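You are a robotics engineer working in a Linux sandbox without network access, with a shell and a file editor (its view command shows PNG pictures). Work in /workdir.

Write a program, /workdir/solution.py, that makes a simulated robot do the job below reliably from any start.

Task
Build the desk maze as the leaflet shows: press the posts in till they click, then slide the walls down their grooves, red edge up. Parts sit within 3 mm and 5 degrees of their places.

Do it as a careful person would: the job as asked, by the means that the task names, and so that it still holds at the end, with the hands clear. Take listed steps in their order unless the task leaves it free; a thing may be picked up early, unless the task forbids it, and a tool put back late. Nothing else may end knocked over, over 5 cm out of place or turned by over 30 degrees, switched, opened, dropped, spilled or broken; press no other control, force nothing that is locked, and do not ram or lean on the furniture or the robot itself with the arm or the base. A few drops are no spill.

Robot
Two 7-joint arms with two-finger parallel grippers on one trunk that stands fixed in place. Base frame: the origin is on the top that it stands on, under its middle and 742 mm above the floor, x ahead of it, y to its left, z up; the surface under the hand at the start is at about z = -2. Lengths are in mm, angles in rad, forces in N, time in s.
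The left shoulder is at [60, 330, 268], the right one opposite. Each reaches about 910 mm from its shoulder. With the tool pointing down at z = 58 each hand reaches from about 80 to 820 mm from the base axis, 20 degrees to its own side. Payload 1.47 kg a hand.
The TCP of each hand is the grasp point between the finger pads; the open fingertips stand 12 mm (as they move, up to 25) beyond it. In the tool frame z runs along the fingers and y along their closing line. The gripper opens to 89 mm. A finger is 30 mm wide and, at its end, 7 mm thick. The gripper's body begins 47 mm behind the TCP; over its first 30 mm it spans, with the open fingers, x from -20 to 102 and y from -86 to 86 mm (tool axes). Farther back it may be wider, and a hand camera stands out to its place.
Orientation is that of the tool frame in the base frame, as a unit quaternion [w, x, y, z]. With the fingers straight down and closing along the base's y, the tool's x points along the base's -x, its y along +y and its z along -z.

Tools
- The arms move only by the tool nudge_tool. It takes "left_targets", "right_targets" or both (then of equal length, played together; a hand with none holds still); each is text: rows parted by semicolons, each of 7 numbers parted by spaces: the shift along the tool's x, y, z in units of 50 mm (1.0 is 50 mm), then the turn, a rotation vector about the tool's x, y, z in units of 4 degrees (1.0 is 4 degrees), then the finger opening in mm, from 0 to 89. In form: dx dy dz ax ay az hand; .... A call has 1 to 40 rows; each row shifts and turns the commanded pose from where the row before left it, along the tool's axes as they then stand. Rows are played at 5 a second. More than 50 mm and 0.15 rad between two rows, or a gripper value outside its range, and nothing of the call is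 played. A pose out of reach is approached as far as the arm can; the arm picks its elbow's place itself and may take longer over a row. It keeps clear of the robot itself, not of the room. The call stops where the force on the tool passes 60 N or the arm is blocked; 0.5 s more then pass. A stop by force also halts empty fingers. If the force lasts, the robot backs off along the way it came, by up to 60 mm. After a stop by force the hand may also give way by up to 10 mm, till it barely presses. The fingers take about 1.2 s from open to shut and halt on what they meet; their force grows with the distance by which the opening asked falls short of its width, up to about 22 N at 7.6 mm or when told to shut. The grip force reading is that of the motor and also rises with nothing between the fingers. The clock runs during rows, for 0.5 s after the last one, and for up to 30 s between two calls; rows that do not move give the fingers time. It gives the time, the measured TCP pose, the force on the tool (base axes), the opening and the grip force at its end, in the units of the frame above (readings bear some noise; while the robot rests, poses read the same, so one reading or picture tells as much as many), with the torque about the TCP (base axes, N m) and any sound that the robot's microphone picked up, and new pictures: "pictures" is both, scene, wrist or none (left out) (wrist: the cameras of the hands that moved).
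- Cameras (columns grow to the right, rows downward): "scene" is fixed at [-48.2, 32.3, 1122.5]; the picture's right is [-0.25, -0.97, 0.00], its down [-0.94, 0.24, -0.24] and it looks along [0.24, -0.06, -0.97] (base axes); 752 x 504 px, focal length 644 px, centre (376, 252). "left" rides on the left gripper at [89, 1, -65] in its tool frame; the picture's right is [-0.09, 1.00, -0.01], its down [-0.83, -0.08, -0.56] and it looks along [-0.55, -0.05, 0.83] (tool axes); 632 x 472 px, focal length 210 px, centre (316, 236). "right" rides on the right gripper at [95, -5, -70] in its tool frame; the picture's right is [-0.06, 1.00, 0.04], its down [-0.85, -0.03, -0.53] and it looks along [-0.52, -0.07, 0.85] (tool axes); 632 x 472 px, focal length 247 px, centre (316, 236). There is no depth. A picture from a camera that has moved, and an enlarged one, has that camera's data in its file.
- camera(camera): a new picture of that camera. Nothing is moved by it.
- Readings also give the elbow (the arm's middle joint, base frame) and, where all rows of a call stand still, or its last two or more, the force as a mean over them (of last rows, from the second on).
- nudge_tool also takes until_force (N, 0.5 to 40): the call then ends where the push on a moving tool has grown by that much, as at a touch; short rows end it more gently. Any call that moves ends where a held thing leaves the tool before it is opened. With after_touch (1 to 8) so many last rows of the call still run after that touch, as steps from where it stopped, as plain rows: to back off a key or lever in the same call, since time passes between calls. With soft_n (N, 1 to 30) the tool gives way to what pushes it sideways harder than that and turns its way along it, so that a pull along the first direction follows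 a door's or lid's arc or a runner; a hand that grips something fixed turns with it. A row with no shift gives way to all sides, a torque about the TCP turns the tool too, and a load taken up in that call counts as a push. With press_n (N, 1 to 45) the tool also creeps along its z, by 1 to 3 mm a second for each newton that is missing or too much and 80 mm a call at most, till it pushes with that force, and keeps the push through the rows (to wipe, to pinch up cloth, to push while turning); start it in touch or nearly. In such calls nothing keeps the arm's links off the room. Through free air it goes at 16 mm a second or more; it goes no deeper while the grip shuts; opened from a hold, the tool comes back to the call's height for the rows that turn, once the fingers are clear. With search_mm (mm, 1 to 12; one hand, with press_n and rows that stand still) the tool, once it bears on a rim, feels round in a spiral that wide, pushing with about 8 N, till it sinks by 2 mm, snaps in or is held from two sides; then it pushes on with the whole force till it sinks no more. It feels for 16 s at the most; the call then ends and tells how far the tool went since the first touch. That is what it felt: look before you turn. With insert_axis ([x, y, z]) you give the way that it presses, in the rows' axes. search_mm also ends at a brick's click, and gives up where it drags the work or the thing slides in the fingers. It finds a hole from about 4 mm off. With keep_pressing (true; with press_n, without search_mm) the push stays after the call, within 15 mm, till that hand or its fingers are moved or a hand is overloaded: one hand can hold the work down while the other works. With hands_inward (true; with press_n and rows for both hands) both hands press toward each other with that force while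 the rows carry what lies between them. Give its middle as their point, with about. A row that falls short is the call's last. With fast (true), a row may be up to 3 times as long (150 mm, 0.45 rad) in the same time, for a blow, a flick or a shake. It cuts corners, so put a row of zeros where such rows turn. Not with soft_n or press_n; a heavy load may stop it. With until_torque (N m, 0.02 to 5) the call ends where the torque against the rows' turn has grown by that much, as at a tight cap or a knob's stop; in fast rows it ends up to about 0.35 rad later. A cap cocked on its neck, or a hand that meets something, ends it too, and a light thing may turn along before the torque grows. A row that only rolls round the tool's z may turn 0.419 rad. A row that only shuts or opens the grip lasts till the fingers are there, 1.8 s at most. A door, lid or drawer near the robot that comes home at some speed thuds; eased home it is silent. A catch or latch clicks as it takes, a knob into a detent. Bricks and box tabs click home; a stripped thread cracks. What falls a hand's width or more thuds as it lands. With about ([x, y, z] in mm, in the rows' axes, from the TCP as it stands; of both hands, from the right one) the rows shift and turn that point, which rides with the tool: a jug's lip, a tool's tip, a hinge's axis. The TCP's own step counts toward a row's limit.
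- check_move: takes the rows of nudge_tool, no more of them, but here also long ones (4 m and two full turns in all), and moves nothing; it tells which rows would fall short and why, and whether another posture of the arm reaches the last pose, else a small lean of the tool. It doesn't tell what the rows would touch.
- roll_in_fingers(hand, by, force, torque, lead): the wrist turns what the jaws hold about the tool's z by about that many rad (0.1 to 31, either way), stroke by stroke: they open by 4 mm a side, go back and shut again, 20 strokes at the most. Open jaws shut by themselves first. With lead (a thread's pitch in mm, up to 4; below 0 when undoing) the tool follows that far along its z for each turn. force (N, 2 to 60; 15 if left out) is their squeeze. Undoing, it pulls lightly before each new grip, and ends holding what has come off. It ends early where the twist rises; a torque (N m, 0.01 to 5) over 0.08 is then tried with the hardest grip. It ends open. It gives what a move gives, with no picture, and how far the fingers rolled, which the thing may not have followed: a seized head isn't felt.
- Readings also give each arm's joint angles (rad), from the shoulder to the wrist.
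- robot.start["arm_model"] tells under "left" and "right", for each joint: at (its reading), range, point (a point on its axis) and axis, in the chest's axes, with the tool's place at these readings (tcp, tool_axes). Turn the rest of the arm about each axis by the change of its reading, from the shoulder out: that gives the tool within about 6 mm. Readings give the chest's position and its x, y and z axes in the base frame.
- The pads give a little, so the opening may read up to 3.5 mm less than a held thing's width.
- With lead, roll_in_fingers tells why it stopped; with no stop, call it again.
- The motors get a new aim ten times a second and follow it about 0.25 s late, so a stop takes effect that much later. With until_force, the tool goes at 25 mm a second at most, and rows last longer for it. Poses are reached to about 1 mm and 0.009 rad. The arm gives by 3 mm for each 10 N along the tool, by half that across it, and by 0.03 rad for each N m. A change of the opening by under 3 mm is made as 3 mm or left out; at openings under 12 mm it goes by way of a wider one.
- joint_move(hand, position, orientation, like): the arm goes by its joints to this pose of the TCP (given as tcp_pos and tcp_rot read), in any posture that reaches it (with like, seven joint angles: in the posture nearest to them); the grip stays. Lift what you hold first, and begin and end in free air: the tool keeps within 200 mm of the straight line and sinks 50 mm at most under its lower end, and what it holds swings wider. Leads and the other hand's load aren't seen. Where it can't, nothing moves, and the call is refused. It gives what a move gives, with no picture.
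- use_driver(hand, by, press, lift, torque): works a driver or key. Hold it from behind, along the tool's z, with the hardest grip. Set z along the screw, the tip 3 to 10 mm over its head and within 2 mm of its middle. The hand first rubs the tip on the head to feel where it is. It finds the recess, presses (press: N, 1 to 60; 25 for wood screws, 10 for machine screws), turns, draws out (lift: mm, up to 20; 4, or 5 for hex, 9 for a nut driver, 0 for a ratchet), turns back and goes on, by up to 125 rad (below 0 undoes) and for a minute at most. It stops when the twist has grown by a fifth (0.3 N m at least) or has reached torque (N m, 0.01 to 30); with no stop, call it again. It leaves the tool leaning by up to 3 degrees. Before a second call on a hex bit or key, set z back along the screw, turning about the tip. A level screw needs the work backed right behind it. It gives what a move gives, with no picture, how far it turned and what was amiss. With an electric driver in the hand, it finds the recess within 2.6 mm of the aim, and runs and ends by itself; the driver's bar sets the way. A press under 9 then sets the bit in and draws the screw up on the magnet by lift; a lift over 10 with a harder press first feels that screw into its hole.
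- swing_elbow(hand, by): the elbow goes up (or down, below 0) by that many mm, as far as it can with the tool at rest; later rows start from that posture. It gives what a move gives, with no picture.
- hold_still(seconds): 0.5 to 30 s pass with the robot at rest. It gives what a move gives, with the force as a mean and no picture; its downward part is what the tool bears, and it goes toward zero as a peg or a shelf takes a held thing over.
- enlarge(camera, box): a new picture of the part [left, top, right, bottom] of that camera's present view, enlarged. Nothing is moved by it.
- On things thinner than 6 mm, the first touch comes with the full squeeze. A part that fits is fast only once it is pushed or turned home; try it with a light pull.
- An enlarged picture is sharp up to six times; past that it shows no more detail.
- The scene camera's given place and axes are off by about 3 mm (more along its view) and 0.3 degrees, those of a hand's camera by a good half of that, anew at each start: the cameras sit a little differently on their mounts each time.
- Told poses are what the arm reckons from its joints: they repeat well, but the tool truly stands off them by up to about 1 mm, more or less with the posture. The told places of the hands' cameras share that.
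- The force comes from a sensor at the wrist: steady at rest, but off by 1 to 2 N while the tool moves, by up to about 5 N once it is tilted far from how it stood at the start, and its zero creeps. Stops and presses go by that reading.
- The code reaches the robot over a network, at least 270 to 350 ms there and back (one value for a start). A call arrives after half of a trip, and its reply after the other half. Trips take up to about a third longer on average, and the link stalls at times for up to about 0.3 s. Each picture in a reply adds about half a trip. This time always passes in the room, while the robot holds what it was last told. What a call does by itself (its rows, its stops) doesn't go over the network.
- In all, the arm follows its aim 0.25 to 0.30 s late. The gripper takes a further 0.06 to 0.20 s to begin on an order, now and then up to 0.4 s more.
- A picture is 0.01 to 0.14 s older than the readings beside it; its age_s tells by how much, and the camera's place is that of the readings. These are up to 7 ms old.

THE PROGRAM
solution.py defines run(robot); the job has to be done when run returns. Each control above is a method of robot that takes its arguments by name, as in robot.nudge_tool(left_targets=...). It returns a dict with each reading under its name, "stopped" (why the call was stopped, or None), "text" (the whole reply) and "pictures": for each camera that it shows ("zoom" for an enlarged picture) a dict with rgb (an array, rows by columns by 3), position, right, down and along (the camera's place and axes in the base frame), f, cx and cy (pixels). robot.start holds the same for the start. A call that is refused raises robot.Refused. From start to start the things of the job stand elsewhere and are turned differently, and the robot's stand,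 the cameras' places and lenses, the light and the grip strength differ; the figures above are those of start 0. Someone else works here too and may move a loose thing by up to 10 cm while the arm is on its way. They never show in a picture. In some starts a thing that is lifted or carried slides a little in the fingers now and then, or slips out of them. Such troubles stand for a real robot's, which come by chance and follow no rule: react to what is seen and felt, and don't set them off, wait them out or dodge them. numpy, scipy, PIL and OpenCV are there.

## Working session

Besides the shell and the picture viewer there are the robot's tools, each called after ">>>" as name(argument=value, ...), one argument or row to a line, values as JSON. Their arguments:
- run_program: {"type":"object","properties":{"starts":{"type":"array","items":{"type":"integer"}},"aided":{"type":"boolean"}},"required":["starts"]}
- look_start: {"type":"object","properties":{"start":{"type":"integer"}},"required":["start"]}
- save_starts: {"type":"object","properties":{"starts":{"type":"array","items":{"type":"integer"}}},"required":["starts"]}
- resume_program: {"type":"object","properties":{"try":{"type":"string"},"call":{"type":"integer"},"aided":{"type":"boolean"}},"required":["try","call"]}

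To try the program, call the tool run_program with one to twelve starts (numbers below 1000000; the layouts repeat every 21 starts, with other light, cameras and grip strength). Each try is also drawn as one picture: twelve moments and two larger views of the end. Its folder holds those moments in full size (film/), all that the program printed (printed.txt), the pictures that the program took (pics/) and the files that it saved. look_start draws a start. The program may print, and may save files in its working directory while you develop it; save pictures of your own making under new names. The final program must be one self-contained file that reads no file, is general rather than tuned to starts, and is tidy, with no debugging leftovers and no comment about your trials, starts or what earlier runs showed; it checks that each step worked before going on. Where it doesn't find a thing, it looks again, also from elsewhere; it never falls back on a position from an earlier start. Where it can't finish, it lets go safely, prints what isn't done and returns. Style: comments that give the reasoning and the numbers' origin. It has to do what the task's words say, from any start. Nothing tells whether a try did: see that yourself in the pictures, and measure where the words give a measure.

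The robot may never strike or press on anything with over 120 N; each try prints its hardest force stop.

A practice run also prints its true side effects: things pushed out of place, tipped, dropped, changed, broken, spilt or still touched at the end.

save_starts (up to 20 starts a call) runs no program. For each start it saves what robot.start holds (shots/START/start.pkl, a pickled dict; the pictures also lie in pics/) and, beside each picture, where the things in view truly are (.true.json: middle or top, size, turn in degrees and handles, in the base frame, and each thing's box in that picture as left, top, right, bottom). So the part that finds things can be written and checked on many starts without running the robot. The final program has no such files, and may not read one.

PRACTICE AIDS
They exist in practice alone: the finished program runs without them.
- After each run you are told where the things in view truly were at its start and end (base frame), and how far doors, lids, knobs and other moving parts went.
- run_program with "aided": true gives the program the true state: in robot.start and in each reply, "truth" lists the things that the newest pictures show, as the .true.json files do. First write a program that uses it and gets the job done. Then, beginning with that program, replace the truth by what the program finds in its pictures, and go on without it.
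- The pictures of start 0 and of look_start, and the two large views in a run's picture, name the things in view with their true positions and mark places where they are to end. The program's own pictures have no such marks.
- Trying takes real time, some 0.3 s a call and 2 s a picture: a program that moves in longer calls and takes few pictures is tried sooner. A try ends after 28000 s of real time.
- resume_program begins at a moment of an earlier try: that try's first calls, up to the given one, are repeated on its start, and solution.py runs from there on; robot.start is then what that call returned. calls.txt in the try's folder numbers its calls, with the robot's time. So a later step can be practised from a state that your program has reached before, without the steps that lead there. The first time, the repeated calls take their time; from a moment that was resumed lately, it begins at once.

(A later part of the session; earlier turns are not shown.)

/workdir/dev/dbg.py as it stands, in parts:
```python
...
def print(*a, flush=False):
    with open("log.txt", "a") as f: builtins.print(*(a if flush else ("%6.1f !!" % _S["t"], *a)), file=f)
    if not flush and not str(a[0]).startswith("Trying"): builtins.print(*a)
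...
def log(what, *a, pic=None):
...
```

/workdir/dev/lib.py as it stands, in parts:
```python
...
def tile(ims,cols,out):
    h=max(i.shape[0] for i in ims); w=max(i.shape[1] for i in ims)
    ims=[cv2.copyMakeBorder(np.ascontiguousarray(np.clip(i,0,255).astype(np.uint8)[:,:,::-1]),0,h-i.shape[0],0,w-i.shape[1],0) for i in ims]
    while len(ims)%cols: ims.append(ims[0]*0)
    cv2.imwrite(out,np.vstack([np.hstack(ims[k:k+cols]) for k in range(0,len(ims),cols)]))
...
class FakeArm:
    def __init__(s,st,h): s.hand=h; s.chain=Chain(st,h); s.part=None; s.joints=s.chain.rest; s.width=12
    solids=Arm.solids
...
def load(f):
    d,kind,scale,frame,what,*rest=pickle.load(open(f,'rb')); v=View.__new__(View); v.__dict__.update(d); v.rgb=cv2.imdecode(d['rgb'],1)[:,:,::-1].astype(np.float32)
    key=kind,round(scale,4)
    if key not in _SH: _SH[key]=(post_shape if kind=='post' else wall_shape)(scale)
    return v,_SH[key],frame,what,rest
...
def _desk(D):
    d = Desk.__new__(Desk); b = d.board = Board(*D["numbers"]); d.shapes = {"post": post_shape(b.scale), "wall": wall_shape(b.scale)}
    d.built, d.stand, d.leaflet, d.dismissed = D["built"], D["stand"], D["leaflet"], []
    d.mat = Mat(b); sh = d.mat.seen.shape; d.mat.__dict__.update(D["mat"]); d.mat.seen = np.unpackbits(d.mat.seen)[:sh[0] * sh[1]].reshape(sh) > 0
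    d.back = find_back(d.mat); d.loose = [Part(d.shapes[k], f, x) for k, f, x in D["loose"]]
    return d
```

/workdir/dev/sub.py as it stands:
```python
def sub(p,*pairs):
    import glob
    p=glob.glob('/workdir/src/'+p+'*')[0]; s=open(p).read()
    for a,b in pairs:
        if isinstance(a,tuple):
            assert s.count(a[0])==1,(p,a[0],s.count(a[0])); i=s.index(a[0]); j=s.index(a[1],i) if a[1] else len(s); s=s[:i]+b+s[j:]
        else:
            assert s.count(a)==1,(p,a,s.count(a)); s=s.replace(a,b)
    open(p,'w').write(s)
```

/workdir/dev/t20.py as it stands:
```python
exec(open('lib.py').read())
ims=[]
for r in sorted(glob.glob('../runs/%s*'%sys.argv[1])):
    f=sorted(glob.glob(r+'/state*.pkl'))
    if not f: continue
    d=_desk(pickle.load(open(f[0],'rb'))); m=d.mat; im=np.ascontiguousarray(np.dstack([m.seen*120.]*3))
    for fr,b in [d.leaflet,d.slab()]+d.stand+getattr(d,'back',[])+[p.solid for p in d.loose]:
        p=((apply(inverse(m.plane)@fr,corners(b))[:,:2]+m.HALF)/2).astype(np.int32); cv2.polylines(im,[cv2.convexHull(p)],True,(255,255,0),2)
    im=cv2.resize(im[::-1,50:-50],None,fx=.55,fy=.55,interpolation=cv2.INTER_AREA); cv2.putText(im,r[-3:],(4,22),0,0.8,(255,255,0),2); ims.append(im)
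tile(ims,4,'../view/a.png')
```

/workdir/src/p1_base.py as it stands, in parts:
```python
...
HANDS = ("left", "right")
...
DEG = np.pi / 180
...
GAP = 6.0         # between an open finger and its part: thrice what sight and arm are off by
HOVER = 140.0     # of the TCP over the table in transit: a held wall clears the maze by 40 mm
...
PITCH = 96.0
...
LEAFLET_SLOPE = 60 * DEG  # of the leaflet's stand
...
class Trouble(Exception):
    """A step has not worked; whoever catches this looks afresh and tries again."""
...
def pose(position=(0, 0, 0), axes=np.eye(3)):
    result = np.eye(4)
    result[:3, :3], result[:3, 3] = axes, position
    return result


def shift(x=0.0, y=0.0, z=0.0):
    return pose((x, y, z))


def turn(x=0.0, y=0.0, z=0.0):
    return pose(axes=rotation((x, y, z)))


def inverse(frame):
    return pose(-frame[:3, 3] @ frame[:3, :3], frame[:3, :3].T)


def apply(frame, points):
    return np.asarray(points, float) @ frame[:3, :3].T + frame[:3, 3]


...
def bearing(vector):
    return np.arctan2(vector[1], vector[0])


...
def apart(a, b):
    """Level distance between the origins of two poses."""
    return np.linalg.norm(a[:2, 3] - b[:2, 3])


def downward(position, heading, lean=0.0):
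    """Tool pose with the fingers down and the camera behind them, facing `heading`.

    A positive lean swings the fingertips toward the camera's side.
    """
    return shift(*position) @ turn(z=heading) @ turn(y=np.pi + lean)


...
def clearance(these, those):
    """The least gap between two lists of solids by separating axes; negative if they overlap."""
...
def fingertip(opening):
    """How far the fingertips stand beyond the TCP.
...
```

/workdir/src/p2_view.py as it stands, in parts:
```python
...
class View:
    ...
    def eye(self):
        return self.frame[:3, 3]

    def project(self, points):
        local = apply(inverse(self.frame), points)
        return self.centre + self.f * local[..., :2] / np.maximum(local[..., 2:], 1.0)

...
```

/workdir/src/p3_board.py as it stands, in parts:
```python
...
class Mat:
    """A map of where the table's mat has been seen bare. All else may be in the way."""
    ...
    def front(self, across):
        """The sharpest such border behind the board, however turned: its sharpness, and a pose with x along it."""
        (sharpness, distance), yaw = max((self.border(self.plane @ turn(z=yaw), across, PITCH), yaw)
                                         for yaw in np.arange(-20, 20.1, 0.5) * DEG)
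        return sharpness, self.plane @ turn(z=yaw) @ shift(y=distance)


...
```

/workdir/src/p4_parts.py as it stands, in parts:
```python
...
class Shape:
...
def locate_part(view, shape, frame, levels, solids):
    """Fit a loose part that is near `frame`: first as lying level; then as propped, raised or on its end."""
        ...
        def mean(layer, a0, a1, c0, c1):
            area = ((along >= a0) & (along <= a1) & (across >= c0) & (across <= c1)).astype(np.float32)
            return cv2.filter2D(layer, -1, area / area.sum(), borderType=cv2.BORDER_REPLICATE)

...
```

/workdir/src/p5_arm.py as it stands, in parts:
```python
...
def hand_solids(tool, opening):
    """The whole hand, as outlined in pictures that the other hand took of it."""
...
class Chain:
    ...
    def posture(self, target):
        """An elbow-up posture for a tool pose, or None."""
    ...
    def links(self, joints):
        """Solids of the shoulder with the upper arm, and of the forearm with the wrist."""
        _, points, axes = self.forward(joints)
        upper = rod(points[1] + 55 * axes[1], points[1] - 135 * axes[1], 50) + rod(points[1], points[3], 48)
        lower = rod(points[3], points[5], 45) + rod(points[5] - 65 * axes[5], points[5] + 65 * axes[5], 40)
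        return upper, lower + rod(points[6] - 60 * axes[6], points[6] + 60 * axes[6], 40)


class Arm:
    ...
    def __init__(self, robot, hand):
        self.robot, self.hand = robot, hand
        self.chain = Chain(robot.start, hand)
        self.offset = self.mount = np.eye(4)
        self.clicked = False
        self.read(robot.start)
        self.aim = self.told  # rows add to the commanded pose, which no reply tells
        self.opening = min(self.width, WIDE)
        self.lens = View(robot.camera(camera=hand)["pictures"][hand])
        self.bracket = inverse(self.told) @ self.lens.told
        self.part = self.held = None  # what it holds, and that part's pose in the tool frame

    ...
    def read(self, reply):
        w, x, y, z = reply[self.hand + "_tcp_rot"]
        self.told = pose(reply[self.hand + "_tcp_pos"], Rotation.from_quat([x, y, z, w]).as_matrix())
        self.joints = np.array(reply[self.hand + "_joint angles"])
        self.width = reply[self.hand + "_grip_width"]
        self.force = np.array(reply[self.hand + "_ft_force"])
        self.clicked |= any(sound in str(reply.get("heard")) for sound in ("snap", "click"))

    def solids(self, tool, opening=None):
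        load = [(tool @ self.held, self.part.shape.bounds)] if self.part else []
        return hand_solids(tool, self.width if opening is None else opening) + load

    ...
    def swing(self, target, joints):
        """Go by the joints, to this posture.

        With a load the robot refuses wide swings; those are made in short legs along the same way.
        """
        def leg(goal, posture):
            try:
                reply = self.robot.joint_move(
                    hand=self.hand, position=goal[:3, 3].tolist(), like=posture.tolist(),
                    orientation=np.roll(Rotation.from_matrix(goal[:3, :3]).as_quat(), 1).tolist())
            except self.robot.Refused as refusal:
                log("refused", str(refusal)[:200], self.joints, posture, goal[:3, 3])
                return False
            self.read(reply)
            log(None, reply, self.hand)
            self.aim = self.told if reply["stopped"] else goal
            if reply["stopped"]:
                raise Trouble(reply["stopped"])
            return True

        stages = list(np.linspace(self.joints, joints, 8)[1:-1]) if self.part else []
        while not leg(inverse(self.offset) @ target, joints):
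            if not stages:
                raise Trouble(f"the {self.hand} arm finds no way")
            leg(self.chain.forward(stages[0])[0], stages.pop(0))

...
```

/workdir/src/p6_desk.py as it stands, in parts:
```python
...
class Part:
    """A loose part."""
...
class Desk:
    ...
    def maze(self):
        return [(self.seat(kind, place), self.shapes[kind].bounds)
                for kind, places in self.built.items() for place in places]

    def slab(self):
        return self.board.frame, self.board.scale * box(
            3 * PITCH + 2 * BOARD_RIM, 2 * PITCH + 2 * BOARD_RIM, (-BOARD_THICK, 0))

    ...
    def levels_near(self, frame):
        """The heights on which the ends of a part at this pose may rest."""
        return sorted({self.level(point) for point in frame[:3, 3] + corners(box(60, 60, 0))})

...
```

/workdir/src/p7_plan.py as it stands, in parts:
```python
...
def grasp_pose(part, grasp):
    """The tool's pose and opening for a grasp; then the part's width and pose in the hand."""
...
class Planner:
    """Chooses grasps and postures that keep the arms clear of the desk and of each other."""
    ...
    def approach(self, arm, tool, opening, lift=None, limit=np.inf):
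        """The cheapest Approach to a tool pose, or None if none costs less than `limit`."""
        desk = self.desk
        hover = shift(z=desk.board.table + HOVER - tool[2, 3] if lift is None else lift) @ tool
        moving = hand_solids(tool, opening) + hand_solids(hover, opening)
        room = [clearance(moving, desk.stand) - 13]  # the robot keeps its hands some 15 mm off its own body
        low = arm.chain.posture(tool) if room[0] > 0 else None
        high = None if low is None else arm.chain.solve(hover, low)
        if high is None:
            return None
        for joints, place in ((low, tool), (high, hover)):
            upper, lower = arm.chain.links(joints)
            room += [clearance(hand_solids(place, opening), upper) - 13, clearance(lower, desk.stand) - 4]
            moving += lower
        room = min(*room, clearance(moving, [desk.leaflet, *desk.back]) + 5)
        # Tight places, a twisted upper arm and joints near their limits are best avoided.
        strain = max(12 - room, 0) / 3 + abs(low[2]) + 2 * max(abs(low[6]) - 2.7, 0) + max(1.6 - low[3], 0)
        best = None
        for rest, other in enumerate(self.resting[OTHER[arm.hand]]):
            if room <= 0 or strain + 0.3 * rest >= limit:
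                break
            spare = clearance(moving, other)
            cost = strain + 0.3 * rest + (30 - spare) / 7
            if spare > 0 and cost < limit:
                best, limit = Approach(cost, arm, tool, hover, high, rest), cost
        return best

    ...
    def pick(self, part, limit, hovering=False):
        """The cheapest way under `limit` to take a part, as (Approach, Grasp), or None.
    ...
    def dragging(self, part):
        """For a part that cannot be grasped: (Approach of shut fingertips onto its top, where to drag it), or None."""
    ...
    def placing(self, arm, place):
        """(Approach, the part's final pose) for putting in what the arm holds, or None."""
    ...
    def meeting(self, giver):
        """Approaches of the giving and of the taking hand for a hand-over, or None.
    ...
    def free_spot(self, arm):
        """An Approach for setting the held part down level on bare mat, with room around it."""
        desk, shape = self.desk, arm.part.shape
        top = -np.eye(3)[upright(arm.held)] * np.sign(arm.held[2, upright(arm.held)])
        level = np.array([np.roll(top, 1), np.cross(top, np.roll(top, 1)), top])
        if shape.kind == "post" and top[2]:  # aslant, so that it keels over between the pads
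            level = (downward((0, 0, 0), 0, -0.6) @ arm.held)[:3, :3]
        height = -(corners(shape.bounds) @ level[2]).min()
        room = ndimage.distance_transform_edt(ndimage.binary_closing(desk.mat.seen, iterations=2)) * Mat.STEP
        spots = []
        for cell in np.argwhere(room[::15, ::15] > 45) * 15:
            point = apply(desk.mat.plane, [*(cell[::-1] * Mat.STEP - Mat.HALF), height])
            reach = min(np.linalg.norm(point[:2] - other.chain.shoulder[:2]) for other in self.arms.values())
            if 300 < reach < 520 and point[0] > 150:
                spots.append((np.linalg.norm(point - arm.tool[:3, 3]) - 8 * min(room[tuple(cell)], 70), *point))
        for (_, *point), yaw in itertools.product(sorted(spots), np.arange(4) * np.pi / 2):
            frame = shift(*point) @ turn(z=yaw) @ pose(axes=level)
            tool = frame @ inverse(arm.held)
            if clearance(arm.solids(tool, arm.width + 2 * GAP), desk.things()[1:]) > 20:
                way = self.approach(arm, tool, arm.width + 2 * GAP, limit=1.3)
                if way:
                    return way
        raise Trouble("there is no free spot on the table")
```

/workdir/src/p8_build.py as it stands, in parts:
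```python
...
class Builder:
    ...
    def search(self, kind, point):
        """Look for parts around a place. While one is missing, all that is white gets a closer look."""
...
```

```bash
cd /workdir/dev; cat > t24.py <<'E'
exec(open('lib.py').read())
ims=[]
D=pickle.load(open('../runs/028_start102/state0726.pkl','rb')); d=_desk(D); fr,b=d.leaflet; print(b)
for n in ['d055','d065','d161','d089','d053','d160']:
    v,sh,f,what,rest=load('../runs/028_start102/%s.pkl'%n); im=np.ascontiguousarray(v.rgb.copy())
    if what=='examine': print(apply(inverse(fr@turn(x=-LEAFLET_SLOPE))@f,[(0,0,18),(0,0,-26)]).round().tolist())
    P=[(x,y,0) for x in b[:,0] for y in range(0,325,3)]+[(x,0,0) for x in np.arange(*b[:,0],3)]
    for q in v.project(apply(fr,P)): cv2.circle(im,tuple(np.clip(q,-999,999).round().astype(int).tolist()),2,(0,255,255),-1)
    ims.append(cv2.resize(im,None,fx=.7,fy=.7,interpolation=cv2.INTER_AREA))
tile(ims,3,'../view/a.png')
for r in sorted(glob.glob('../runs/028*')):
    D=pickle.load(open(sorted(glob.glob(r+'/state*'))[0],'rb')); print(np.ptp(D['leaflet'][1][:,0]),round(D['numbers'][4],3),end='; ')
E
python t24.py
```

```text
[[-212.    0.  -60.]
 [ 214.  325.    0.]]
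[[-209.0, 31.0, 6.0], [-252.0, 40.0, 6.0]]
[[-209.0, 31.0, 6.0], [-252.0, 41.0, 6.0]]
[[-209.0, 32.0, 6.0], [-252.0, 41.0, 6.0]]
[[-210.0, 32.0, 6.0], [-253.0, 40.0, 6.0]]
[[124.0, -128.0, 23.0], [80.0, -133.0, 23.0]]
443.0 0.965; 402.0 0.944; 426.0 1.025; 404.0 1.082; 452.0 0.977; 408.0 1.008; 447.0 0.98; 415.0 1.014; 414.0 0.928; 411.0 1.06; 442.0 0.946; 
```

View /workdir/view/a.png

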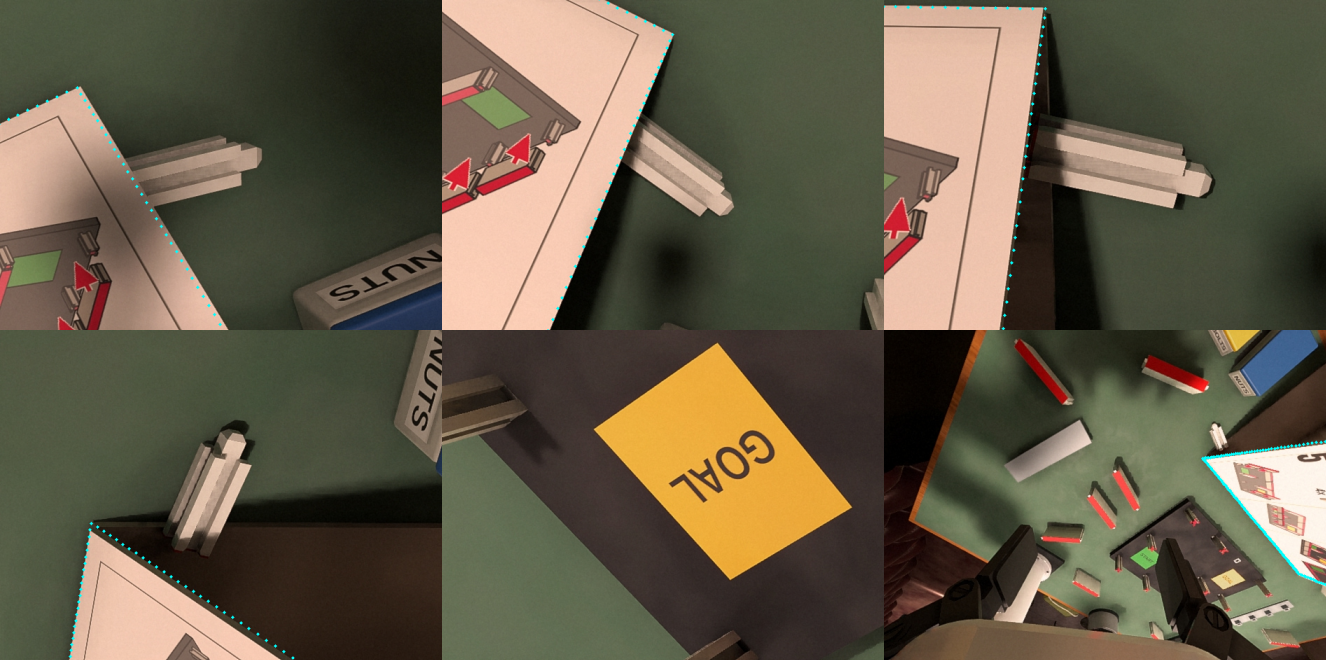

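```bash
cd /workdir/dev; cat > ed.py <<'E'
from sub import sub
sub('p8',("""        others = desk.things(but=part)[2:]
        frame, share = locate_part(view, shape, part.frame, desk.levels_near(part.frame), others + desk.stand)
""","""        others = desk.kit(but=part)
        screens = [*others, *desk.stand, *desk.back, desk.leaflet]
        frame, share = locate_part(view, shape, part.frame, desk.levels_near(part.frame), screens)
"""),("desk.levels_near(part.frame), others + desk.stand))","desk.levels_near(part.frame), screens))"),
("shape.points), others + desk.stand).mean()","shape.points), screens).mean()"))
sub('p6',("""    def things(self, but=None):""","""    def kit(self, but=None):
        return self.maze() + [part.solid for part in self.loose if part is not but]

    def things(self, but=None):"""),
("""*self.back, *self.maze(),
                *(part.solid for part in self.loose if part is not but)]""","""*self.back, *self.kit(but)]"""))
sub('p3',("""    def front(self, across):
        \"\"\"The sharpest such border behind the board, however turned: its sharpness, and a pose with x along it.\"\"\"
        (sharpness, distance), yaw = max((self.border(self.plane @ turn(z=yaw), across, PITCH), yaw)
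                                         for yaw in np.arange(-20, 20.1, 0.5) * DEG)
        return sharpness, self.plane @ turn(z=yaw) @ shift(y=distance)
""","""    def front(self, across, heading=0.0):
        \"\"\"The sharpest such border on one side of the board: its sharpness, and a pose with x along it.\"\"\"
        (sharpness, distance), yaw = max((self.border(self.plane @ turn(z=yaw), across, PITCH, 5 * PITCH), yaw)
                                         for yaw in heading + np.arange(-20, 20.1, 0.5) * DEG)
        return sharpness, self.plane @ turn(z=yaw) @ shift(y=distance)
"""),
("def border(self, frame, across, start):","def border(self, frame, across, start, end):"),
("np.arange(start, start + 320, 2.0)","np.arange(start, end + 80, 2.0)"),
("np.arange(-70, -4, 2), -330)[1])","np.r_[-70:-4:2], -330, -90)[1])"),
("""    line = mat.front(np.r_[-540:-270:4, 270:540:4])[1]
""","""    across = np.r_[-540:-270:4, 270:540:4]
    line = mat.front(np.r_[-540:540:8], np.pi)[1] @ turn(z=np.pi)  # the mat's near edge runs the same way
    line = line @ shift(y=mat.border(line, across, 550, 800)[1])
"""))
E
python ed.py; python t20.py '02[358]'
```

```text
(no output)
```

View /workdir/view/a.png

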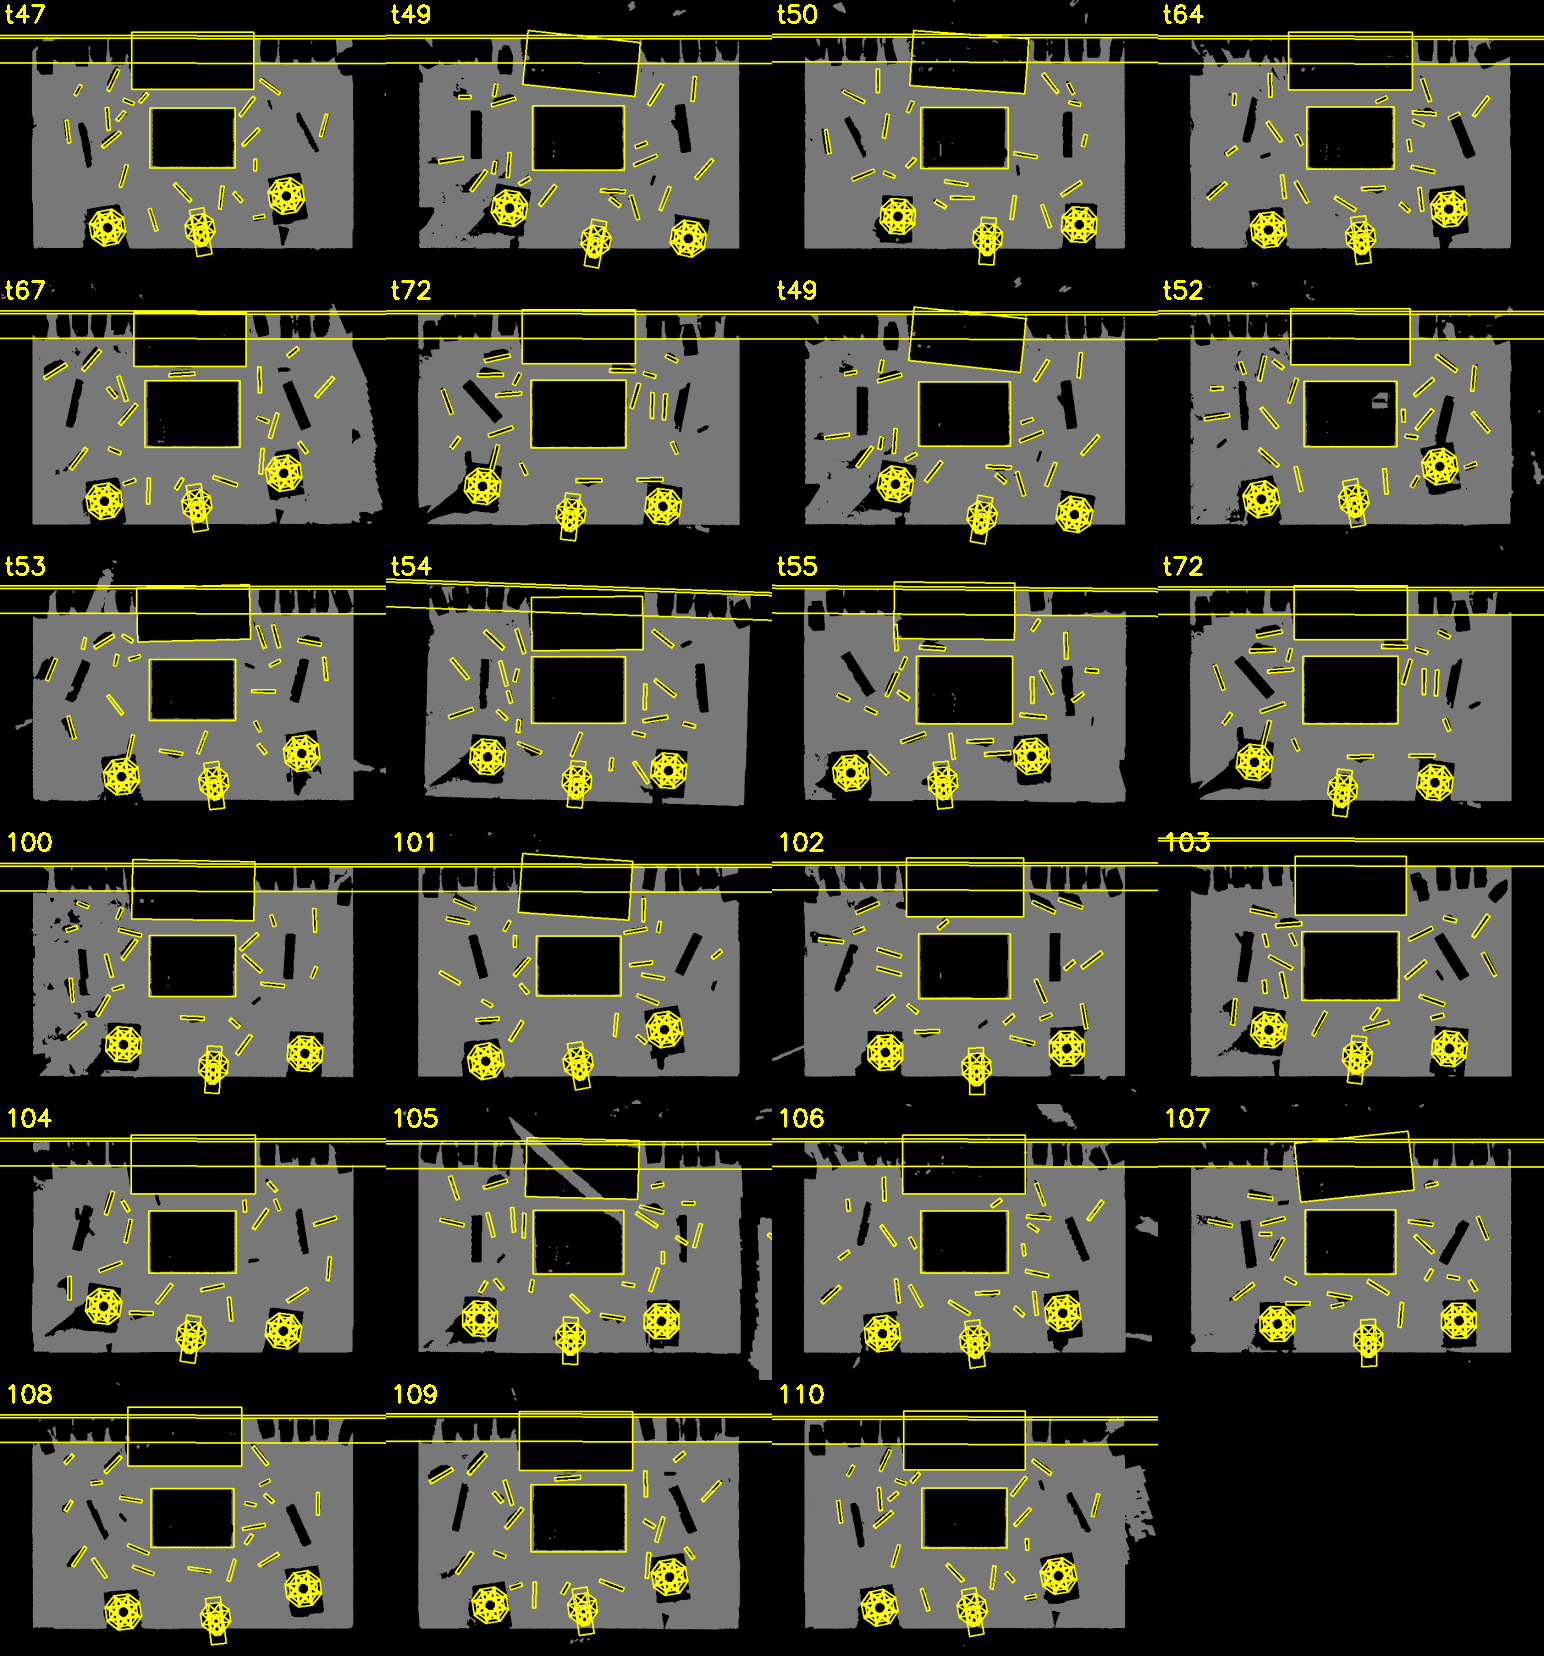

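```bash
cd /workdir/dev; python - <<'E'
import glob,re,numpy as np
np.set_printoptions(precision=2,suppress=True,linewidth=170)
J=[];B=[]
for f in glob.glob('../runs/02*/log.txt'):
    L=open(f).read().split('\n')
    for k,l in enumerate(L[:-2]):
        m=re.search(r' fetch .* (left|right) .*\[(.*)\] $',l)
        if m:
            j=np.array(m.group(2).split(),float)
            (B if 'no way' in L[k+1] or 'refus' in L[k+1] else J).append(j)
            if 'no way' in L[k+1]: print(f[8:21],l[:150])
        elif 'no way' in L[k+1] and 'set down' not in l and '028' in f: print(f[8:21],l[:80],'|',L[k+1][-35:])
J=np.array(J); print(len(J)); print(np.percentile(J,[0,1,5,95,99,100],axis=0)); print(J[np.argsort(J[:,1])[:6]])
E
```

```text
023_start47/l  388.0 fetch post [187.4 -237.6 0.05] left 2.71 (False,0,0.00,0.00,-19,6.00) 1 [1.32 0.49 -0.00 1.66 0.00 1.00 1.15] 
023_start47/l  497.0 fetch post [187.4 -237.6 0.05] left 4.92 (False,0,-0.14,0.00,-15,6.00) 1 [1.27 0.53 0.00 1.57 0.14 1.10 1.04] 
023_start47/l  586.6 fetch post [92.8 -155.4 0.05] left 3.21 (False,1,0.00,0.00,-19,6.00) 0 [1.54 0.20 -0.00 2.08 0.00 0.86 2.06] 
023_start47/l  589.6 fetch post [92.8 -155.4 0.05] left 5.39 (False,1,0.00,0.00,-15,6.00) 0 [1.53 0.19 -0.00 2.09 0.00 0.86 2.05] 
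023_start47/l  589.6 fetch post [187.4 -237.6 0.05] left 6.41 (False,0,0.00,0.00,-19,3.00) 1 [1.32 0.49 -0.00 1.66 0.00 1.00 1.15] 
023_start47/l  684.4 fetch post [187.4 -237.6 0.05] left 8.62 (False,0,-0.14,0.00,-15,3.00) 1 [1.27 0.53 0.00 1.57 0.14 1.10 1.04] 
025_start52/l  431.7 fetch post [186.6 -244.4 -1.00] left 6.99 (False,1,0.00,0.00,15,6.00) 1 [1.34 0.44 -0.00 1.73 -0.00 0.97 2.56] 
025_start52/l  710.9 fetch post [186.1 -244.1 0.83] left 4.69 (False,0,0.00,0.00,-19,6.00) 1 [1.34 0.43 -0.00 1.75 -0.00 0.96 2.50] 
025_start52/l  719.7 fetch post [186.1 -244.1 0.83] left 5.26 (False,0,-0.14,0.00,-15,3.00) 1 [1.31 0.37 0.00 1.88 0.12 0.79 2.40] 
028_start110/  309.7 fetch post [188.6 -237.2 -0.43] left 2.53 (False,0,0.00,0.00,-19,6.00) 1 [1.32 0.49 0.00 1.66 0.00 0.99 1.14] 
028_start110/  499.9 fetch post [188.6 -237.2 -0.43] left 4.80 (False,0,-0.14,0.00,-15,6.00) 1 [1.27 0.53 0.00 1.58 0.14 1.10 1.03] 
028_start110/  618.4 fetch post [93.3 -155.3 -0.43] left 3.19 (False,1,0.00,0.00,-19,6.00) 0 [1.54 0.20 0.00 2.08 -0.00 0.86 2.06] 
028_start110/  621.7 fetch post [93.3 -155.3 -0.43] left 5.37 (False,1,0.00,0.00,-15,6.00) 0 [1.53 0.19 0.00 2.09 -0.00 0.86 2.05] 
028_start107/  560.8 fetch post [215.6 -308.5 -0.61] left 6.19 (False,0,0.14,0.00,-19,6.00) 2 [1.32 0.69 0.00 1.38 0.07 0.95 -0.46] 
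028_start107/  663.8 fetch post [215.6 -308.5 -0.61] left 7.90 (False,1,0.00,0.00,-15,6.00) 2 [1.34 0.81 -0.00 1.14 0.00 1.20 2.74] 
028_start107/  673.1 fetch post [215.6 -308.5 -0.61] left 9.38 (False,0,0.14,0.00,-19,3.00) 2 [1.32 0.69 0.00 1.38 0.07 0.95 -0.46] 
028_start107/  694.1 fetch post [217.7 -308.9 -0.56] left 9.86 (False,0,-0.14,0.00,-15,6.00) 2 [1.30 0.57 0.00 1.57 0.06 0.88 2.74] 
028_start105/  408.2 fetch post [192.2 -204.8 4.35] left 2.29 (False,1,0.00,0.00,-15,6.00) 1 [1.34 0.40 -0.00 1.78 -0.00 0.96 2.74] 
028_start105/  811.0 fetch post [192.2 -204.8 4.35] left 4.63 (False,1,0.00,0.00,-12,6.00) 1 [1.34 0.39 -0.00 1.79 -0.00 0.96 2.73] 
025_start55/l 1417.6 fetch wall [81.2 -205.4 11.2] left 4.03 (False,1,-0.14,0.00,20,6.00) 0 [1.99 0.19 -0.47 2.16 0.15 0.67 2.97] 
025_start55/l 2621.6 fetch wall [113.3 -285.4 15.2] right 10.19 (False,0,-0.44,0.00,-38,6.00) 0 [-0.63 -1.24 0.85 2.93 0.61 1.77 -0.48] 
025_start55/l 2621.6 fetch wall [113.3 -285.4 15.2] right 12.07 (False,0,-0.44,-0.21,-38,6.00) 0 [-0.90 -1.46 0.95 2.92 0.71 1.96 -0.56] 
025_start55/l 2621.6 fetch wall [113.3 -285.4 15.2] right 14.19 (False,0,-0.44,0.00,-38,3.00) 0 [-0.63 -1.24 0.85 2.93 0.61 1.77 -0.48] 
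021_start67/l 1575.5 fetch wall [115.8 -257.1 19.2] 2.00 left 14.97 (False,0,-0.44,0.00,-32,6.00) 2 [1.26 0.71 0.01 1.29 0.38 1.38 0.94] 
021_start67/l 1589.7 fetch wall [115.8 -257.1 19.2] 2.00 left 16.43 (False,1,0.44,0.21,-32,6.00) 0 [1.24 0.56 0.01 1.56 0.53 1.13 -2.41] 
021_start67/l 1604.9 fetch wall [115.9 -257.2 19.2] 2.00 right 18.17 (False,1,0.26,0.42,-10,6.00) 0 [0.79 -0.82 0.00 2.94 0.00 1.51 -2.09] 
021_start67/l 1604.9 fetch wall [115.9 -257.2 19.2] 2.00 left 19.72 (False,1,0.44,0.21,-32,3.00) 0 [1.24 0.57 0.01 1.56 0.53 1.13 -2.41] 
021_start67/l 1924.7 fetch wall [140.1 -340.2 19.2] 0.16 right 9.22 (False,1,-0.61,0.00,-32,6.00) 0 [-1.04 -0.76 -0.00 2.94 0.20 1.54 0.29] 
021_start67/l 1945.6 fetch wall [140.1 -340.2 19.2] 0.16 right 11.28 (False,1,-0.61,0.00,-32,3.00) 0 [-1.04 -0.76 -0.00 2.94 0.20 1.54 0.29] 
021_start67/l 1945.6 fetch wall [140.1 -340.2 19.2] 0.16 right 14.46 (False,1,-0.61,0.21,-32,6.00) 0 [-0.87 -0.64 0.00 2.88 0.14 1.53 0.54] 
021_start67/l 1945.6 fetch wall [121.6 -328.0 19.2] 0.15 right 13.17 (False,1,-0.61,0.00,-32,6.00) 0 [-0.94 -0.81 -0.00 2.96 0.16 1.58 0.23] 
021_start67/l 2023.0 fetch wall [140.1 -340.2 19.2] 0.16 right 16.25 (False,1,-0.61,0.00,-20,6.00) 0 [-1.03 -0.82 -0.00 2.97 0.21 1.57 0.31] 
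021_start67/l 2101.9 fetch wall [140.1 -340.2 19.2] 0.16 right 17.59 (False,0,0.44,0.42,-32,3.00) 0 [-0.60 -0.66 0.00 2.88 0.04 1.52 -2.27] 
021_start67/l 2126.4 fetch wall [121.6 -328.0 19.2] 0.15 right 15.19 (False,1,-0.61,0.00,-32,3.00) 0 [-0.94 -0.81 -0.00 2.96 0.16 1.58 0.23] 
021_start67/l 2126.4 fetch wall [140.1 -340.2 19.2] 0.16 right 19.06 (False,1,-0.61,0.00,-20,3.00) 0 [-1.03 -0.82 -0.00 2.97 0.21 1.57 0.31] 
021_start67/l 2126.4 fetch wall [82.0 -267.0 19.2] 0.16 right 19.08 (False,1,0.75,0.42,32,6.00) 0 [2.06 -0.42 0.00 2.81 -0.11 1.59 2.46] 
021_start67/l 2126.4 fetch wall [140.1 -340.2 19.2] 0.16 right 19.92 (False,0,0.61,0.21,-10,6.00) 0 [-0.83 -0.74 0.00 2.94 0.17 1.57 -2.56] 
021_start67/l 2126.4 fetch wall [121.6 -328.0 19.2] 0.15 right 19.09 (False,1,-0.61,0.21,-32,6.00) 0 [-0.76 -0.71 0.00 2.92 0.10 1.57 0.49] 
021_start67/l 2126.4 fetch wall [86.6 268.3 19.2] 0.10 left 11.68 (False,1,-0.61,0.00,-32,3.00) 0 [2.14 -0.80 0.00 2.96 -0.17 1.57 -0.25] 
021_start67/l 2290.0 fetch wall [86.6 268.3 19.2] 0.10 left 13.73 (False,1,-0.61,0.00,-32,6.00) 0 [2.14 -0.80 0.00 2.96 -0.17 1.57 -0.25] 
021_start67/l 2326.2 fetch wall [86.6 268.3 19.2] 0.10 left 17.39 (False,1,-0.61,0.21,-32,6.00) 0 [1.96 -0.70 -0.00 2.91 -0.12 1.56 -0.51] 
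021_start67/l 2326.2 fetch wall [86.6 268.3 19.2] 0.10 left 19.29 (False,1,-0.61,0.00,-20,6.00) 0 [2.13 -0.87 0.00 2.99 -0.18 1.61 -0.27] 
021_start67/l 2326.2 fetch wall [113.0 -362.1 19.2] 0.07 right 13.59 (False,1,-0.61,0.00,-32,6.00) 0 [-1.48 -0.80 -0.00 2.96 0.15 1.58 0.22] 
021_start67/l 2326.2 fetch wall [86.6 268.3 19.2] 0.10 left 19.98 (False,0,0.44,0.42,-32,3.00) 0 [1.67 -0.73 -0.00 2.92 -0.03 1.55 2.29] 
021_start67/l 2326.2 fetch wall [113.0 -362.1 19.2] 0.07 right 15.49 (False,1,-0.61,0.00,-32,3.00) 0 [-1.48 -0.80 -0.00 2.96 0.15 1.58 0.22] 
028_start108/ 1206.1 fetch wall [180.8 -218.9 12.1] left 2.20 (False,0,0.14,0.00,20,6.00) 1 [1.37 0.25 -0.00 2.05 -0.05 0.71 0.26] 
028_start102/  625.8 fetch post [176.9 -252.7 -0.32] left 7.59 (False,1,0.14,0.00,-15,6.00) 1 [1.39 0.36 -0.00 1.89 -0.04 0.75 0.23] 
028_start102/  636.2 fetch post [176.9 -252.7 -0.32] left 7.98 (False,0,-0.14,0.00,-19,6.00) 1 [1.39 0.35 0.00 1.91 -0.04 0.75 -2.91] 
025_start53/l  584.8 fetch post [181.8 -182.5 -2.62] left 1.42 (False,1,0.00,0.00,-19,6.00) 1 [1.37 0.30 0.00 1.94 0.00 0.90 1.72] 
025_start53/l  665.2 fetch post [97.9 -188.0 -2.62] left 7.15 (False,1,-0.14,0.00,15,6.00) 0 [1.42 0.22 0.00 2.07 0.18 0.80 1.82] 
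025_start53/l  673.8 fetch post [181.8 -182.5 -2.62] left 3.82 (False,1,0.00,0.00,-19,3.00) 1 [1.37 0.30 0.00 1.94 0.00 0.90 1.72] 
025_start53/l 3666.8 fetch wall [110.5 283.0 24.3] left 10.28 (False,1,-0.61,0.00,-30,6.00) 0 [0.20 -0.68 0.00 2.92 0.12 1.50 0.16] 
028_start106/  647.9 fetch post [86.5 -171.2 0.77] left 5.55 (False,1,0.00,0.00,-15,6.00) 0 [1.54 0.24 -0.00 2.02 -0.00 0.88 2.24] 
028_start106/  655.6 fetch post [86.5 -171.2 0.77] right 6.97 (False,0,0.26,0.00,-15,6.00) 0 [0.18 -1.50 0.92 2.90 0.84 1.89 2.80] 
028_start106/  655.6 fetch post [86.5 -171.2 0.77] left 8.19 (False,1,0.00,0.00,-12,3.00) 0 [1.54 0.24 -0.00 2.02 -0.00 0.88 2.24] 
028_start101/ 1094.4 !! Trying again: a post lies where no hand gets at it | g again: the right arm finds no way
023_start64/l  668.1 fetch post [88.8 -168.1 0.80] left 4.55 (False,1,0.00,0.00,-15,6.00) 0 [1.54 0.23 -0.00 2.03 -0.00 0.88 2.23] 
648
[[-2.74 -1.5  -0.97  0.64 -0.97  0.32 -2.97]
 [-1.55 -1.5  -0.92  1.26 -0.87  0.51 -2.76]
 [-0.94 -0.85  0.    1.92 -0.22  0.79 -2.62]
 [ 1.4   0.32  0.    2.95  0.21  1.49  2.66]
 [ 1.88  0.72  0.68  3.01  0.58  1.81  2.91]
 [ 2.93  1.09  1.13  3.06  0.88  2.08  3.  ]]
[[ 1.52 -1.5  -0.94  2.91 -0.76  1.92  1.26]
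 [-1.4  -1.5   0.93  2.92  0.81  1.86  0.52]
 [ 0.82 -1.5  -0.92  2.9  -0.88  1.91  0.15]
 [ 0.97 -1.5  -0.96  2.92 -0.96  1.63 -0.44]
 [ 0.68 -1.5  -0.94  2.9  -0.88  1.77  0.49]
 [ 1.39 -1.5  -0.91  2.92 -0.86  1.9   0.2 ]]
```

```bash
cd /workdir/dev; cat > ed.py <<'E'
from sub import sub
sub('p3',("""    across = np.r_[-540:-270:4, 270:540:4]
    line = mat.front(np.r_[-540:540:8], np.pi)[1] @ turn(z=np.pi)  # the mat's near edge runs the same way
    line = line @ shift(y=mat.border(line, across, 550, 800)[1])
""","""    edge = mat.front(np.r_[-540:540:8], np.pi)[1] @ turn(z=np.pi)  # the mat's near edge, some 670 mm before them
    line = edge @ shift(y=mat.border(edge, np.r_[-540:-270:4, 270:540:4], 610, 720)[1])
"""))
sub('p7',(("        spots = []\n","""        raise Trouble("there is no free spot on the table")"""),'''        spots = []
        for cell in np.argwhere(room[::15, ::15] > 25) * 15:
            point = apply(desk.mat.plane, [*(cell[::-1] * Mat.STEP - Mat.HALF), height])
            reach = min(np.linalg.norm(point[:2] - other.chain.shoulder[:2]) for other in self.arms.values())
            awkward = max(300 - reach, reach - 520, 150 - point[0], 0)  # to take it from there
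            spots.append((max(60 - room[tuple(cell)], 0) / 6 + awkward / 20 + apart(pose(point), arm.tool) / 500, *point))
        best, limit = None, 20
        for (cost, *point), yaw in itertools.product(sorted(spots), np.arange(8) * np.pi / 4):
            if cost >= limit:
                break
            tool = shift(*point) @ turn(z=yaw) @ pose(axes=level) @ inverse(arm.held)
            gap = clearance(arm.solids(tool, arm.width + 2 * GAP), desk.things()[1:])
            cost += (30 - gap) / 8
            if gap > 5 and cost < limit and (way := self.approach(arm, tool, arm.width + 2 * GAP, limit=limit - cost)):
                best, limit = way, cost + way.cost - 0.3
        if best is None:
            raise Trouble("there is no free spot on the table")
        return best
#X'''))
s=open('/workdir/src/p7_plan.py').read(); print(repr(s[s.index('#X'):])); open('/workdir/src/p7_plan.py','w').write(s[:s.index('#X')])
sub('p7',("""        strain = max(12 - room, 0) / 3 + abs(low[2]) + 2 * max(abs(low[6]) - 2.7, 0) + max(1.6 - low[3], 0)
""","""        strain = max(12 - room, 0) / 3 + abs(high[2]) + 2 * max(abs(low[6]) - 2.7, 0) + max(1.6 - low[3], 0)
        strain += 2 * sum(np.abs(high - refused).max() < 0.3 for refused in arm.refused)
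"""))
sub('p5',("""        self.clicked = False
        self.read""","""        self.clicked = False
        self.refused = []  # postures to which the robot has found no way
        self.read"""),("""            if not stages:
""","""            if not stages:
                self.refused.append(joints)
"""))
E
python ed.py; sed -i 's/s.width=12$/s.width=12; s.refused=[]; s.tool=s.chain.tool/' lib.py
cat > mc.py <<'E'
exec(open('lib.py').read())
import os
os.environ['OMP_NUM_THREADS']='1'
st=pickle.load(open('/workdir/shots/0/start.pkl','rb')); pl=Planner({h:FakeArm(st,h) for h in HANDS})
DS=[_desk(pickle.load(open(sorted(glob.glob(r+'/state*'))[0],'rb'))) for r in sorted(glob.glob('../runs/028*'))]
def sample(seed):
    rng=np.random.default_rng(seed); d=DS[seed%len(DS)]; d.loose=[]; sc=d.board.scale
    kind='post' if rng.random()<.5 else 'wall'
    n=0
    while True:
        f=d.mat.plane@shift(rng.uniform(-470,470),rng.uniform(-330,250),(6 if kind=='post' else 18)*sc)@turn(z=rng.uniform(-np.pi,np.pi))@(turn(y=np.pi/2) if kind=='post' else np.eye(4))
        p=Part(d.shapes[kind],f)
        if clearance([p.solid],[d.slab()])<3: continue
        c=clearance([p.solid],[d.leaflet,*d.back,*d.stand])
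        if c>1: n+=1
        if 1<c<30 and f[0,3]>15: return d,p,c,n
def solve(d,p):
    pl.desk=d; d.loose=[p]; out=''
    for k in range(4):
        c=pl.pick(p,20)
        if c:
            w,g=c; out+=' pick %.1f'%w.cost; a=w.arm; tool,op,a.width,a.held=grasp_pose(p,g); a.part=p; a.tool=w.hover; d.loose=[]
            try:
                if pl.placing(a,(1,1) if p.shape.kind=='post' else ((1,1),(2,1))): out+=' place'
                elif pl.meeting(a): out+=' meet'
                else: out+=' down %.1f'%pl.free_spot(a).cost
            except Trouble: out+=' NOSPOT'
            a.part=None; return out
        r=pl.dragging(p)
        if not r: return out+' NONE'
        out+=' drag %s %.1f %s'%(r[0].arm.hand,r[0].cost,r[1][:2].round()); p.frame=shift(*r[1])@p.frame
    return out+' NONE'
if __name__=='__main__':
    for seed in eval(sys.argv[1]):
        d,p,c,n=sample(seed); f=p.frame; t=time.time(); o=solve(d,p)
        print(seed,n,p.shape.kind,'%.0f %.0f %.0f c%.0f'%(f[0,3],f[1,3],bearing(f[:,p.shape.size.argmax()])/DEG,c),o,'%.0fs'%(time.time()-t),flush=True)
E
export OMP_NUM_THREADS=1 OPENBLAS_NUM_THREADS=1; (timeout 560 python mc.py 'range(0,400,2)' > m0.txt & timeout 560 python mc.py 'range(1,400,2)' > m1.txt; wait); cat m0.txt m1.txt | awk '{n+=$2} /NONE|NOSPOT/{f++} /drag/{d++} /down/{s++} END{print NR,n,f,d,s}'; cat m0.txt m1.txt | grep "NONE\|NOSPOT" | head -40
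```

```text
'#X        raise Trouble("there is no free spot on the table")\n'
400 2416 31 4 134
68 8 post 131 380 -41 c15  NONE 5s
112 5 post 603 -246 -88 c28  NONE 3s
130 5 post 75 -404 172 c2  NONE 5s
136 1 post 21 406 -128 c11  NONE 5s
184 10 post 142 326 99 c11  NONE 5s
208 3 wall 583 164 -15 c5  NONE 3s
222 6 post 591 -208 172 c16  NONE 2s
230 1 post 125 -377 44 c10  NONE 5s
246 9 post 95 251 17 c12  NONE 5s
266 2 post 85 10 59 c17  NONE 5s
346 8 post 594 -53 -104 c4  NONE 2s
374 5 post 138 -314 -101 c6  NONE 5s
386 4 post 67 -14 -79 c8  NONE 4s
388 3 post 135 362 123 c7  NONE 5s
19 1 post 146 -338 104 c13  NONE 5s
29 1 post 41 413 -129 c2  NONE 5s
51 15 wall 50 43 -65 c4  NONE 5s
53 12 post 534 -299 -177 c1  NONE 2s
67 3 post 69 250 14 c7  NONE 4s
81 2 post 117 394 114 c8  NONE 5s
103 11 post 149 -320 93 c19  NONE 5s
139 4 post 114 -397 -171 c7  NONE 5s
161 15 post 53 52 -87 c8  NONE 5s
165 1 post 113 -256 133 c21  NONE 5s
227 7 post 50 -40 50 c7  NONE 4s
243 9 post 23 -408 51 c1  NONE 5s
279 1 post 152 312 -108 c19  NONE 5s
285 3 post 130 373 -46 c11  NONE 5s
297 2 post 28 414 55 c8  NONE 5s
307 6 wall 17 -390 -41 c3  NONE 5s
387 17 post 144 -349 97 c12  NONE 5s
```

```bash
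cd /workdir/dev; cat > t25.py <<'E'
__name__='x'
exec(open('mc.py').read())
d=DS[1]; pl.desk=d; a=pl.arms['right']
for r in (75,85,92,100):
  for lean in (-.45,-.6,-.75,-.9,-1.05,.6,.75,.9):
    # radial direction +x
    tool=downward((60+r,-330,d.board.table+12),0 if lean>0 else np.pi,lean)@shift(z=-fingertip(0))
    if tool[0,2]>0: tool=downward((60+r,-330,d.board.table+12),np.pi if lean>0 else 0,lean)@shift(z=-fingertip(0))
    hover=shift(z=d.board.table+HOVER-tool[2,3])@tool
    lo=a.chain.posture(tool); hi=None if lo is None else a.chain.solve(hover,lo)
    o=[clearance(hand_solids(t,0),d.stand) for t in (tool,hover)]
    if hi is not None: o+=[clearance(hand_solids(t,0),a.chain.links(j)[0]) for t,j in((tool,lo),(hover,hi))]
    w=pl.approach(a,tool,0)
    print(r,lean,np.round(o),'tbl',round(clearance(hand_solids(tool,0),d.things()[:1])),hi,w and round(w.cost,1))
E
python t25.py
```

```text
75 -0.45 [-1. 12.] tbl 5 None None
75 -0.6 [-0. 13. 30. 30.] tbl 4 [ 0.   -0.73  0.    2.94  0.    1.53  0.  ] None
75 -0.75 [ 1. 14. 30. 30.] tbl -10 [ 0.   -0.5   0.    2.85  0.    1.54  0.  ] None
75 -0.9 [ 3. 16. 30. 30.] tbl -30 [ 0.   -0.29  0.    2.76  0.    1.58  0.  ] None
75 -1.05 [ 5. 18. 30. 30.] tbl -49 [ 0.   -0.11  0.    2.67  0.    1.63  0.  ] None
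75 0.6 [-26. -26.  30. -32.] tbl 4 [ 0.55 -0.84 -0.58  2.93 -0.27  1.59 -2.79] None
75 0.75 [-6. -6.] tbl 2 None None
75 0.9 [ 3. 14.] tbl 0 None None
85 -0.45 [ 9. 22.] tbl 5 None None
85 -0.6 [10. 23. 30. 30.] tbl 4 [ 0.   -0.67  0.    2.91  0.    1.51  0.  ] None
85 -0.75 [11. 24. 30. 30.] tbl -10 [ 0.   -0.45  0.    2.82  0.    1.53  0.  ] None
85 -0.9 [13. 26. 30. 30.] tbl -30 [ 0.   -0.26  0.    2.72  0.    1.57  0.  ] None
85 -1.05 [15. 28. 30. 30.] tbl -49 [ 0.   -0.08  0.    2.64  0.    1.63  0.  ] 3.5
85 0.6 [-16. -16.  30. -28.] tbl 4 [ 0.62 -0.81 -0.65  2.9  -0.29  1.57 -2.77] None
85 0.75 [4. 4.] tbl 2 None None
85 0.9 [13. 24.] tbl 0 None None
92 -0.45 [16. 29.] tbl 5 None None
92 -0.6 [17. 30. 30. 30.] tbl 4 [ 0.   -0.64  0.    2.89  0.    1.49  0.  ] 2.8
92 -0.75 [18. 30. 30. 30.] tbl -10 [ 0.   -0.42  0.    2.79  0.    1.52  0.  ] 2.3
92 -0.9 [20. 30. 30. 30.] tbl -30 [ 0.   -0.23  0.    2.7   0.    1.57  0.  ] 1.7
92 -1.05 [22. 30. 30. 30.] tbl -49 [ 0.   -0.06  0.    2.61  0.    1.64  0.  ] 1.1
92 0.6 [ -9.  -9.  30. -22.] tbl 4 [-0.67 -0.8   0.7   2.87  0.31  1.56  2.75] None
92 0.75 [11. 11.] tbl 2 None None
92 0.9 [20. 30. 30. -5.] tbl 0 [ 0.72 -0.31 -0.73  2.7  -0.12  1.58 -2.97] None
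100 -0.45 [24. 30.] tbl 5 None None
100 -0.6 [25. 30. 30. 30.] tbl 4 [ 0.   -0.6   0.    2.87  0.    1.47  0.  ] 0.1
100 -0.75 [26. 30. 30. 30.] tbl -10 [ 0.   -0.39  0.    2.77  0.    1.51  0.  ] 0.0
100 -0.9 [28. 30. 30. 30.] tbl -30 [ 0.   -0.2   0.    2.68  0.    1.57  0.  ] 0.0
100 -1.05 [30. 30. 30. 30.] tbl -49 [ 0.   -0.03  0.    2.58  0.    1.64  0.  ] 0.0
100 0.6 [ -1.  -1.  30. -23.] tbl 4 [ 0.75 -0.79 -0.76  2.85 -0.34  1.56 -2.71] None
100 0.75 [19. 19.] tbl 2 None None
100 0.9 [28. 30. 30. -4.] tbl 0 [ 0.79 -0.29 -0.79  2.67 -0.12  1.58 -2.97] None
```

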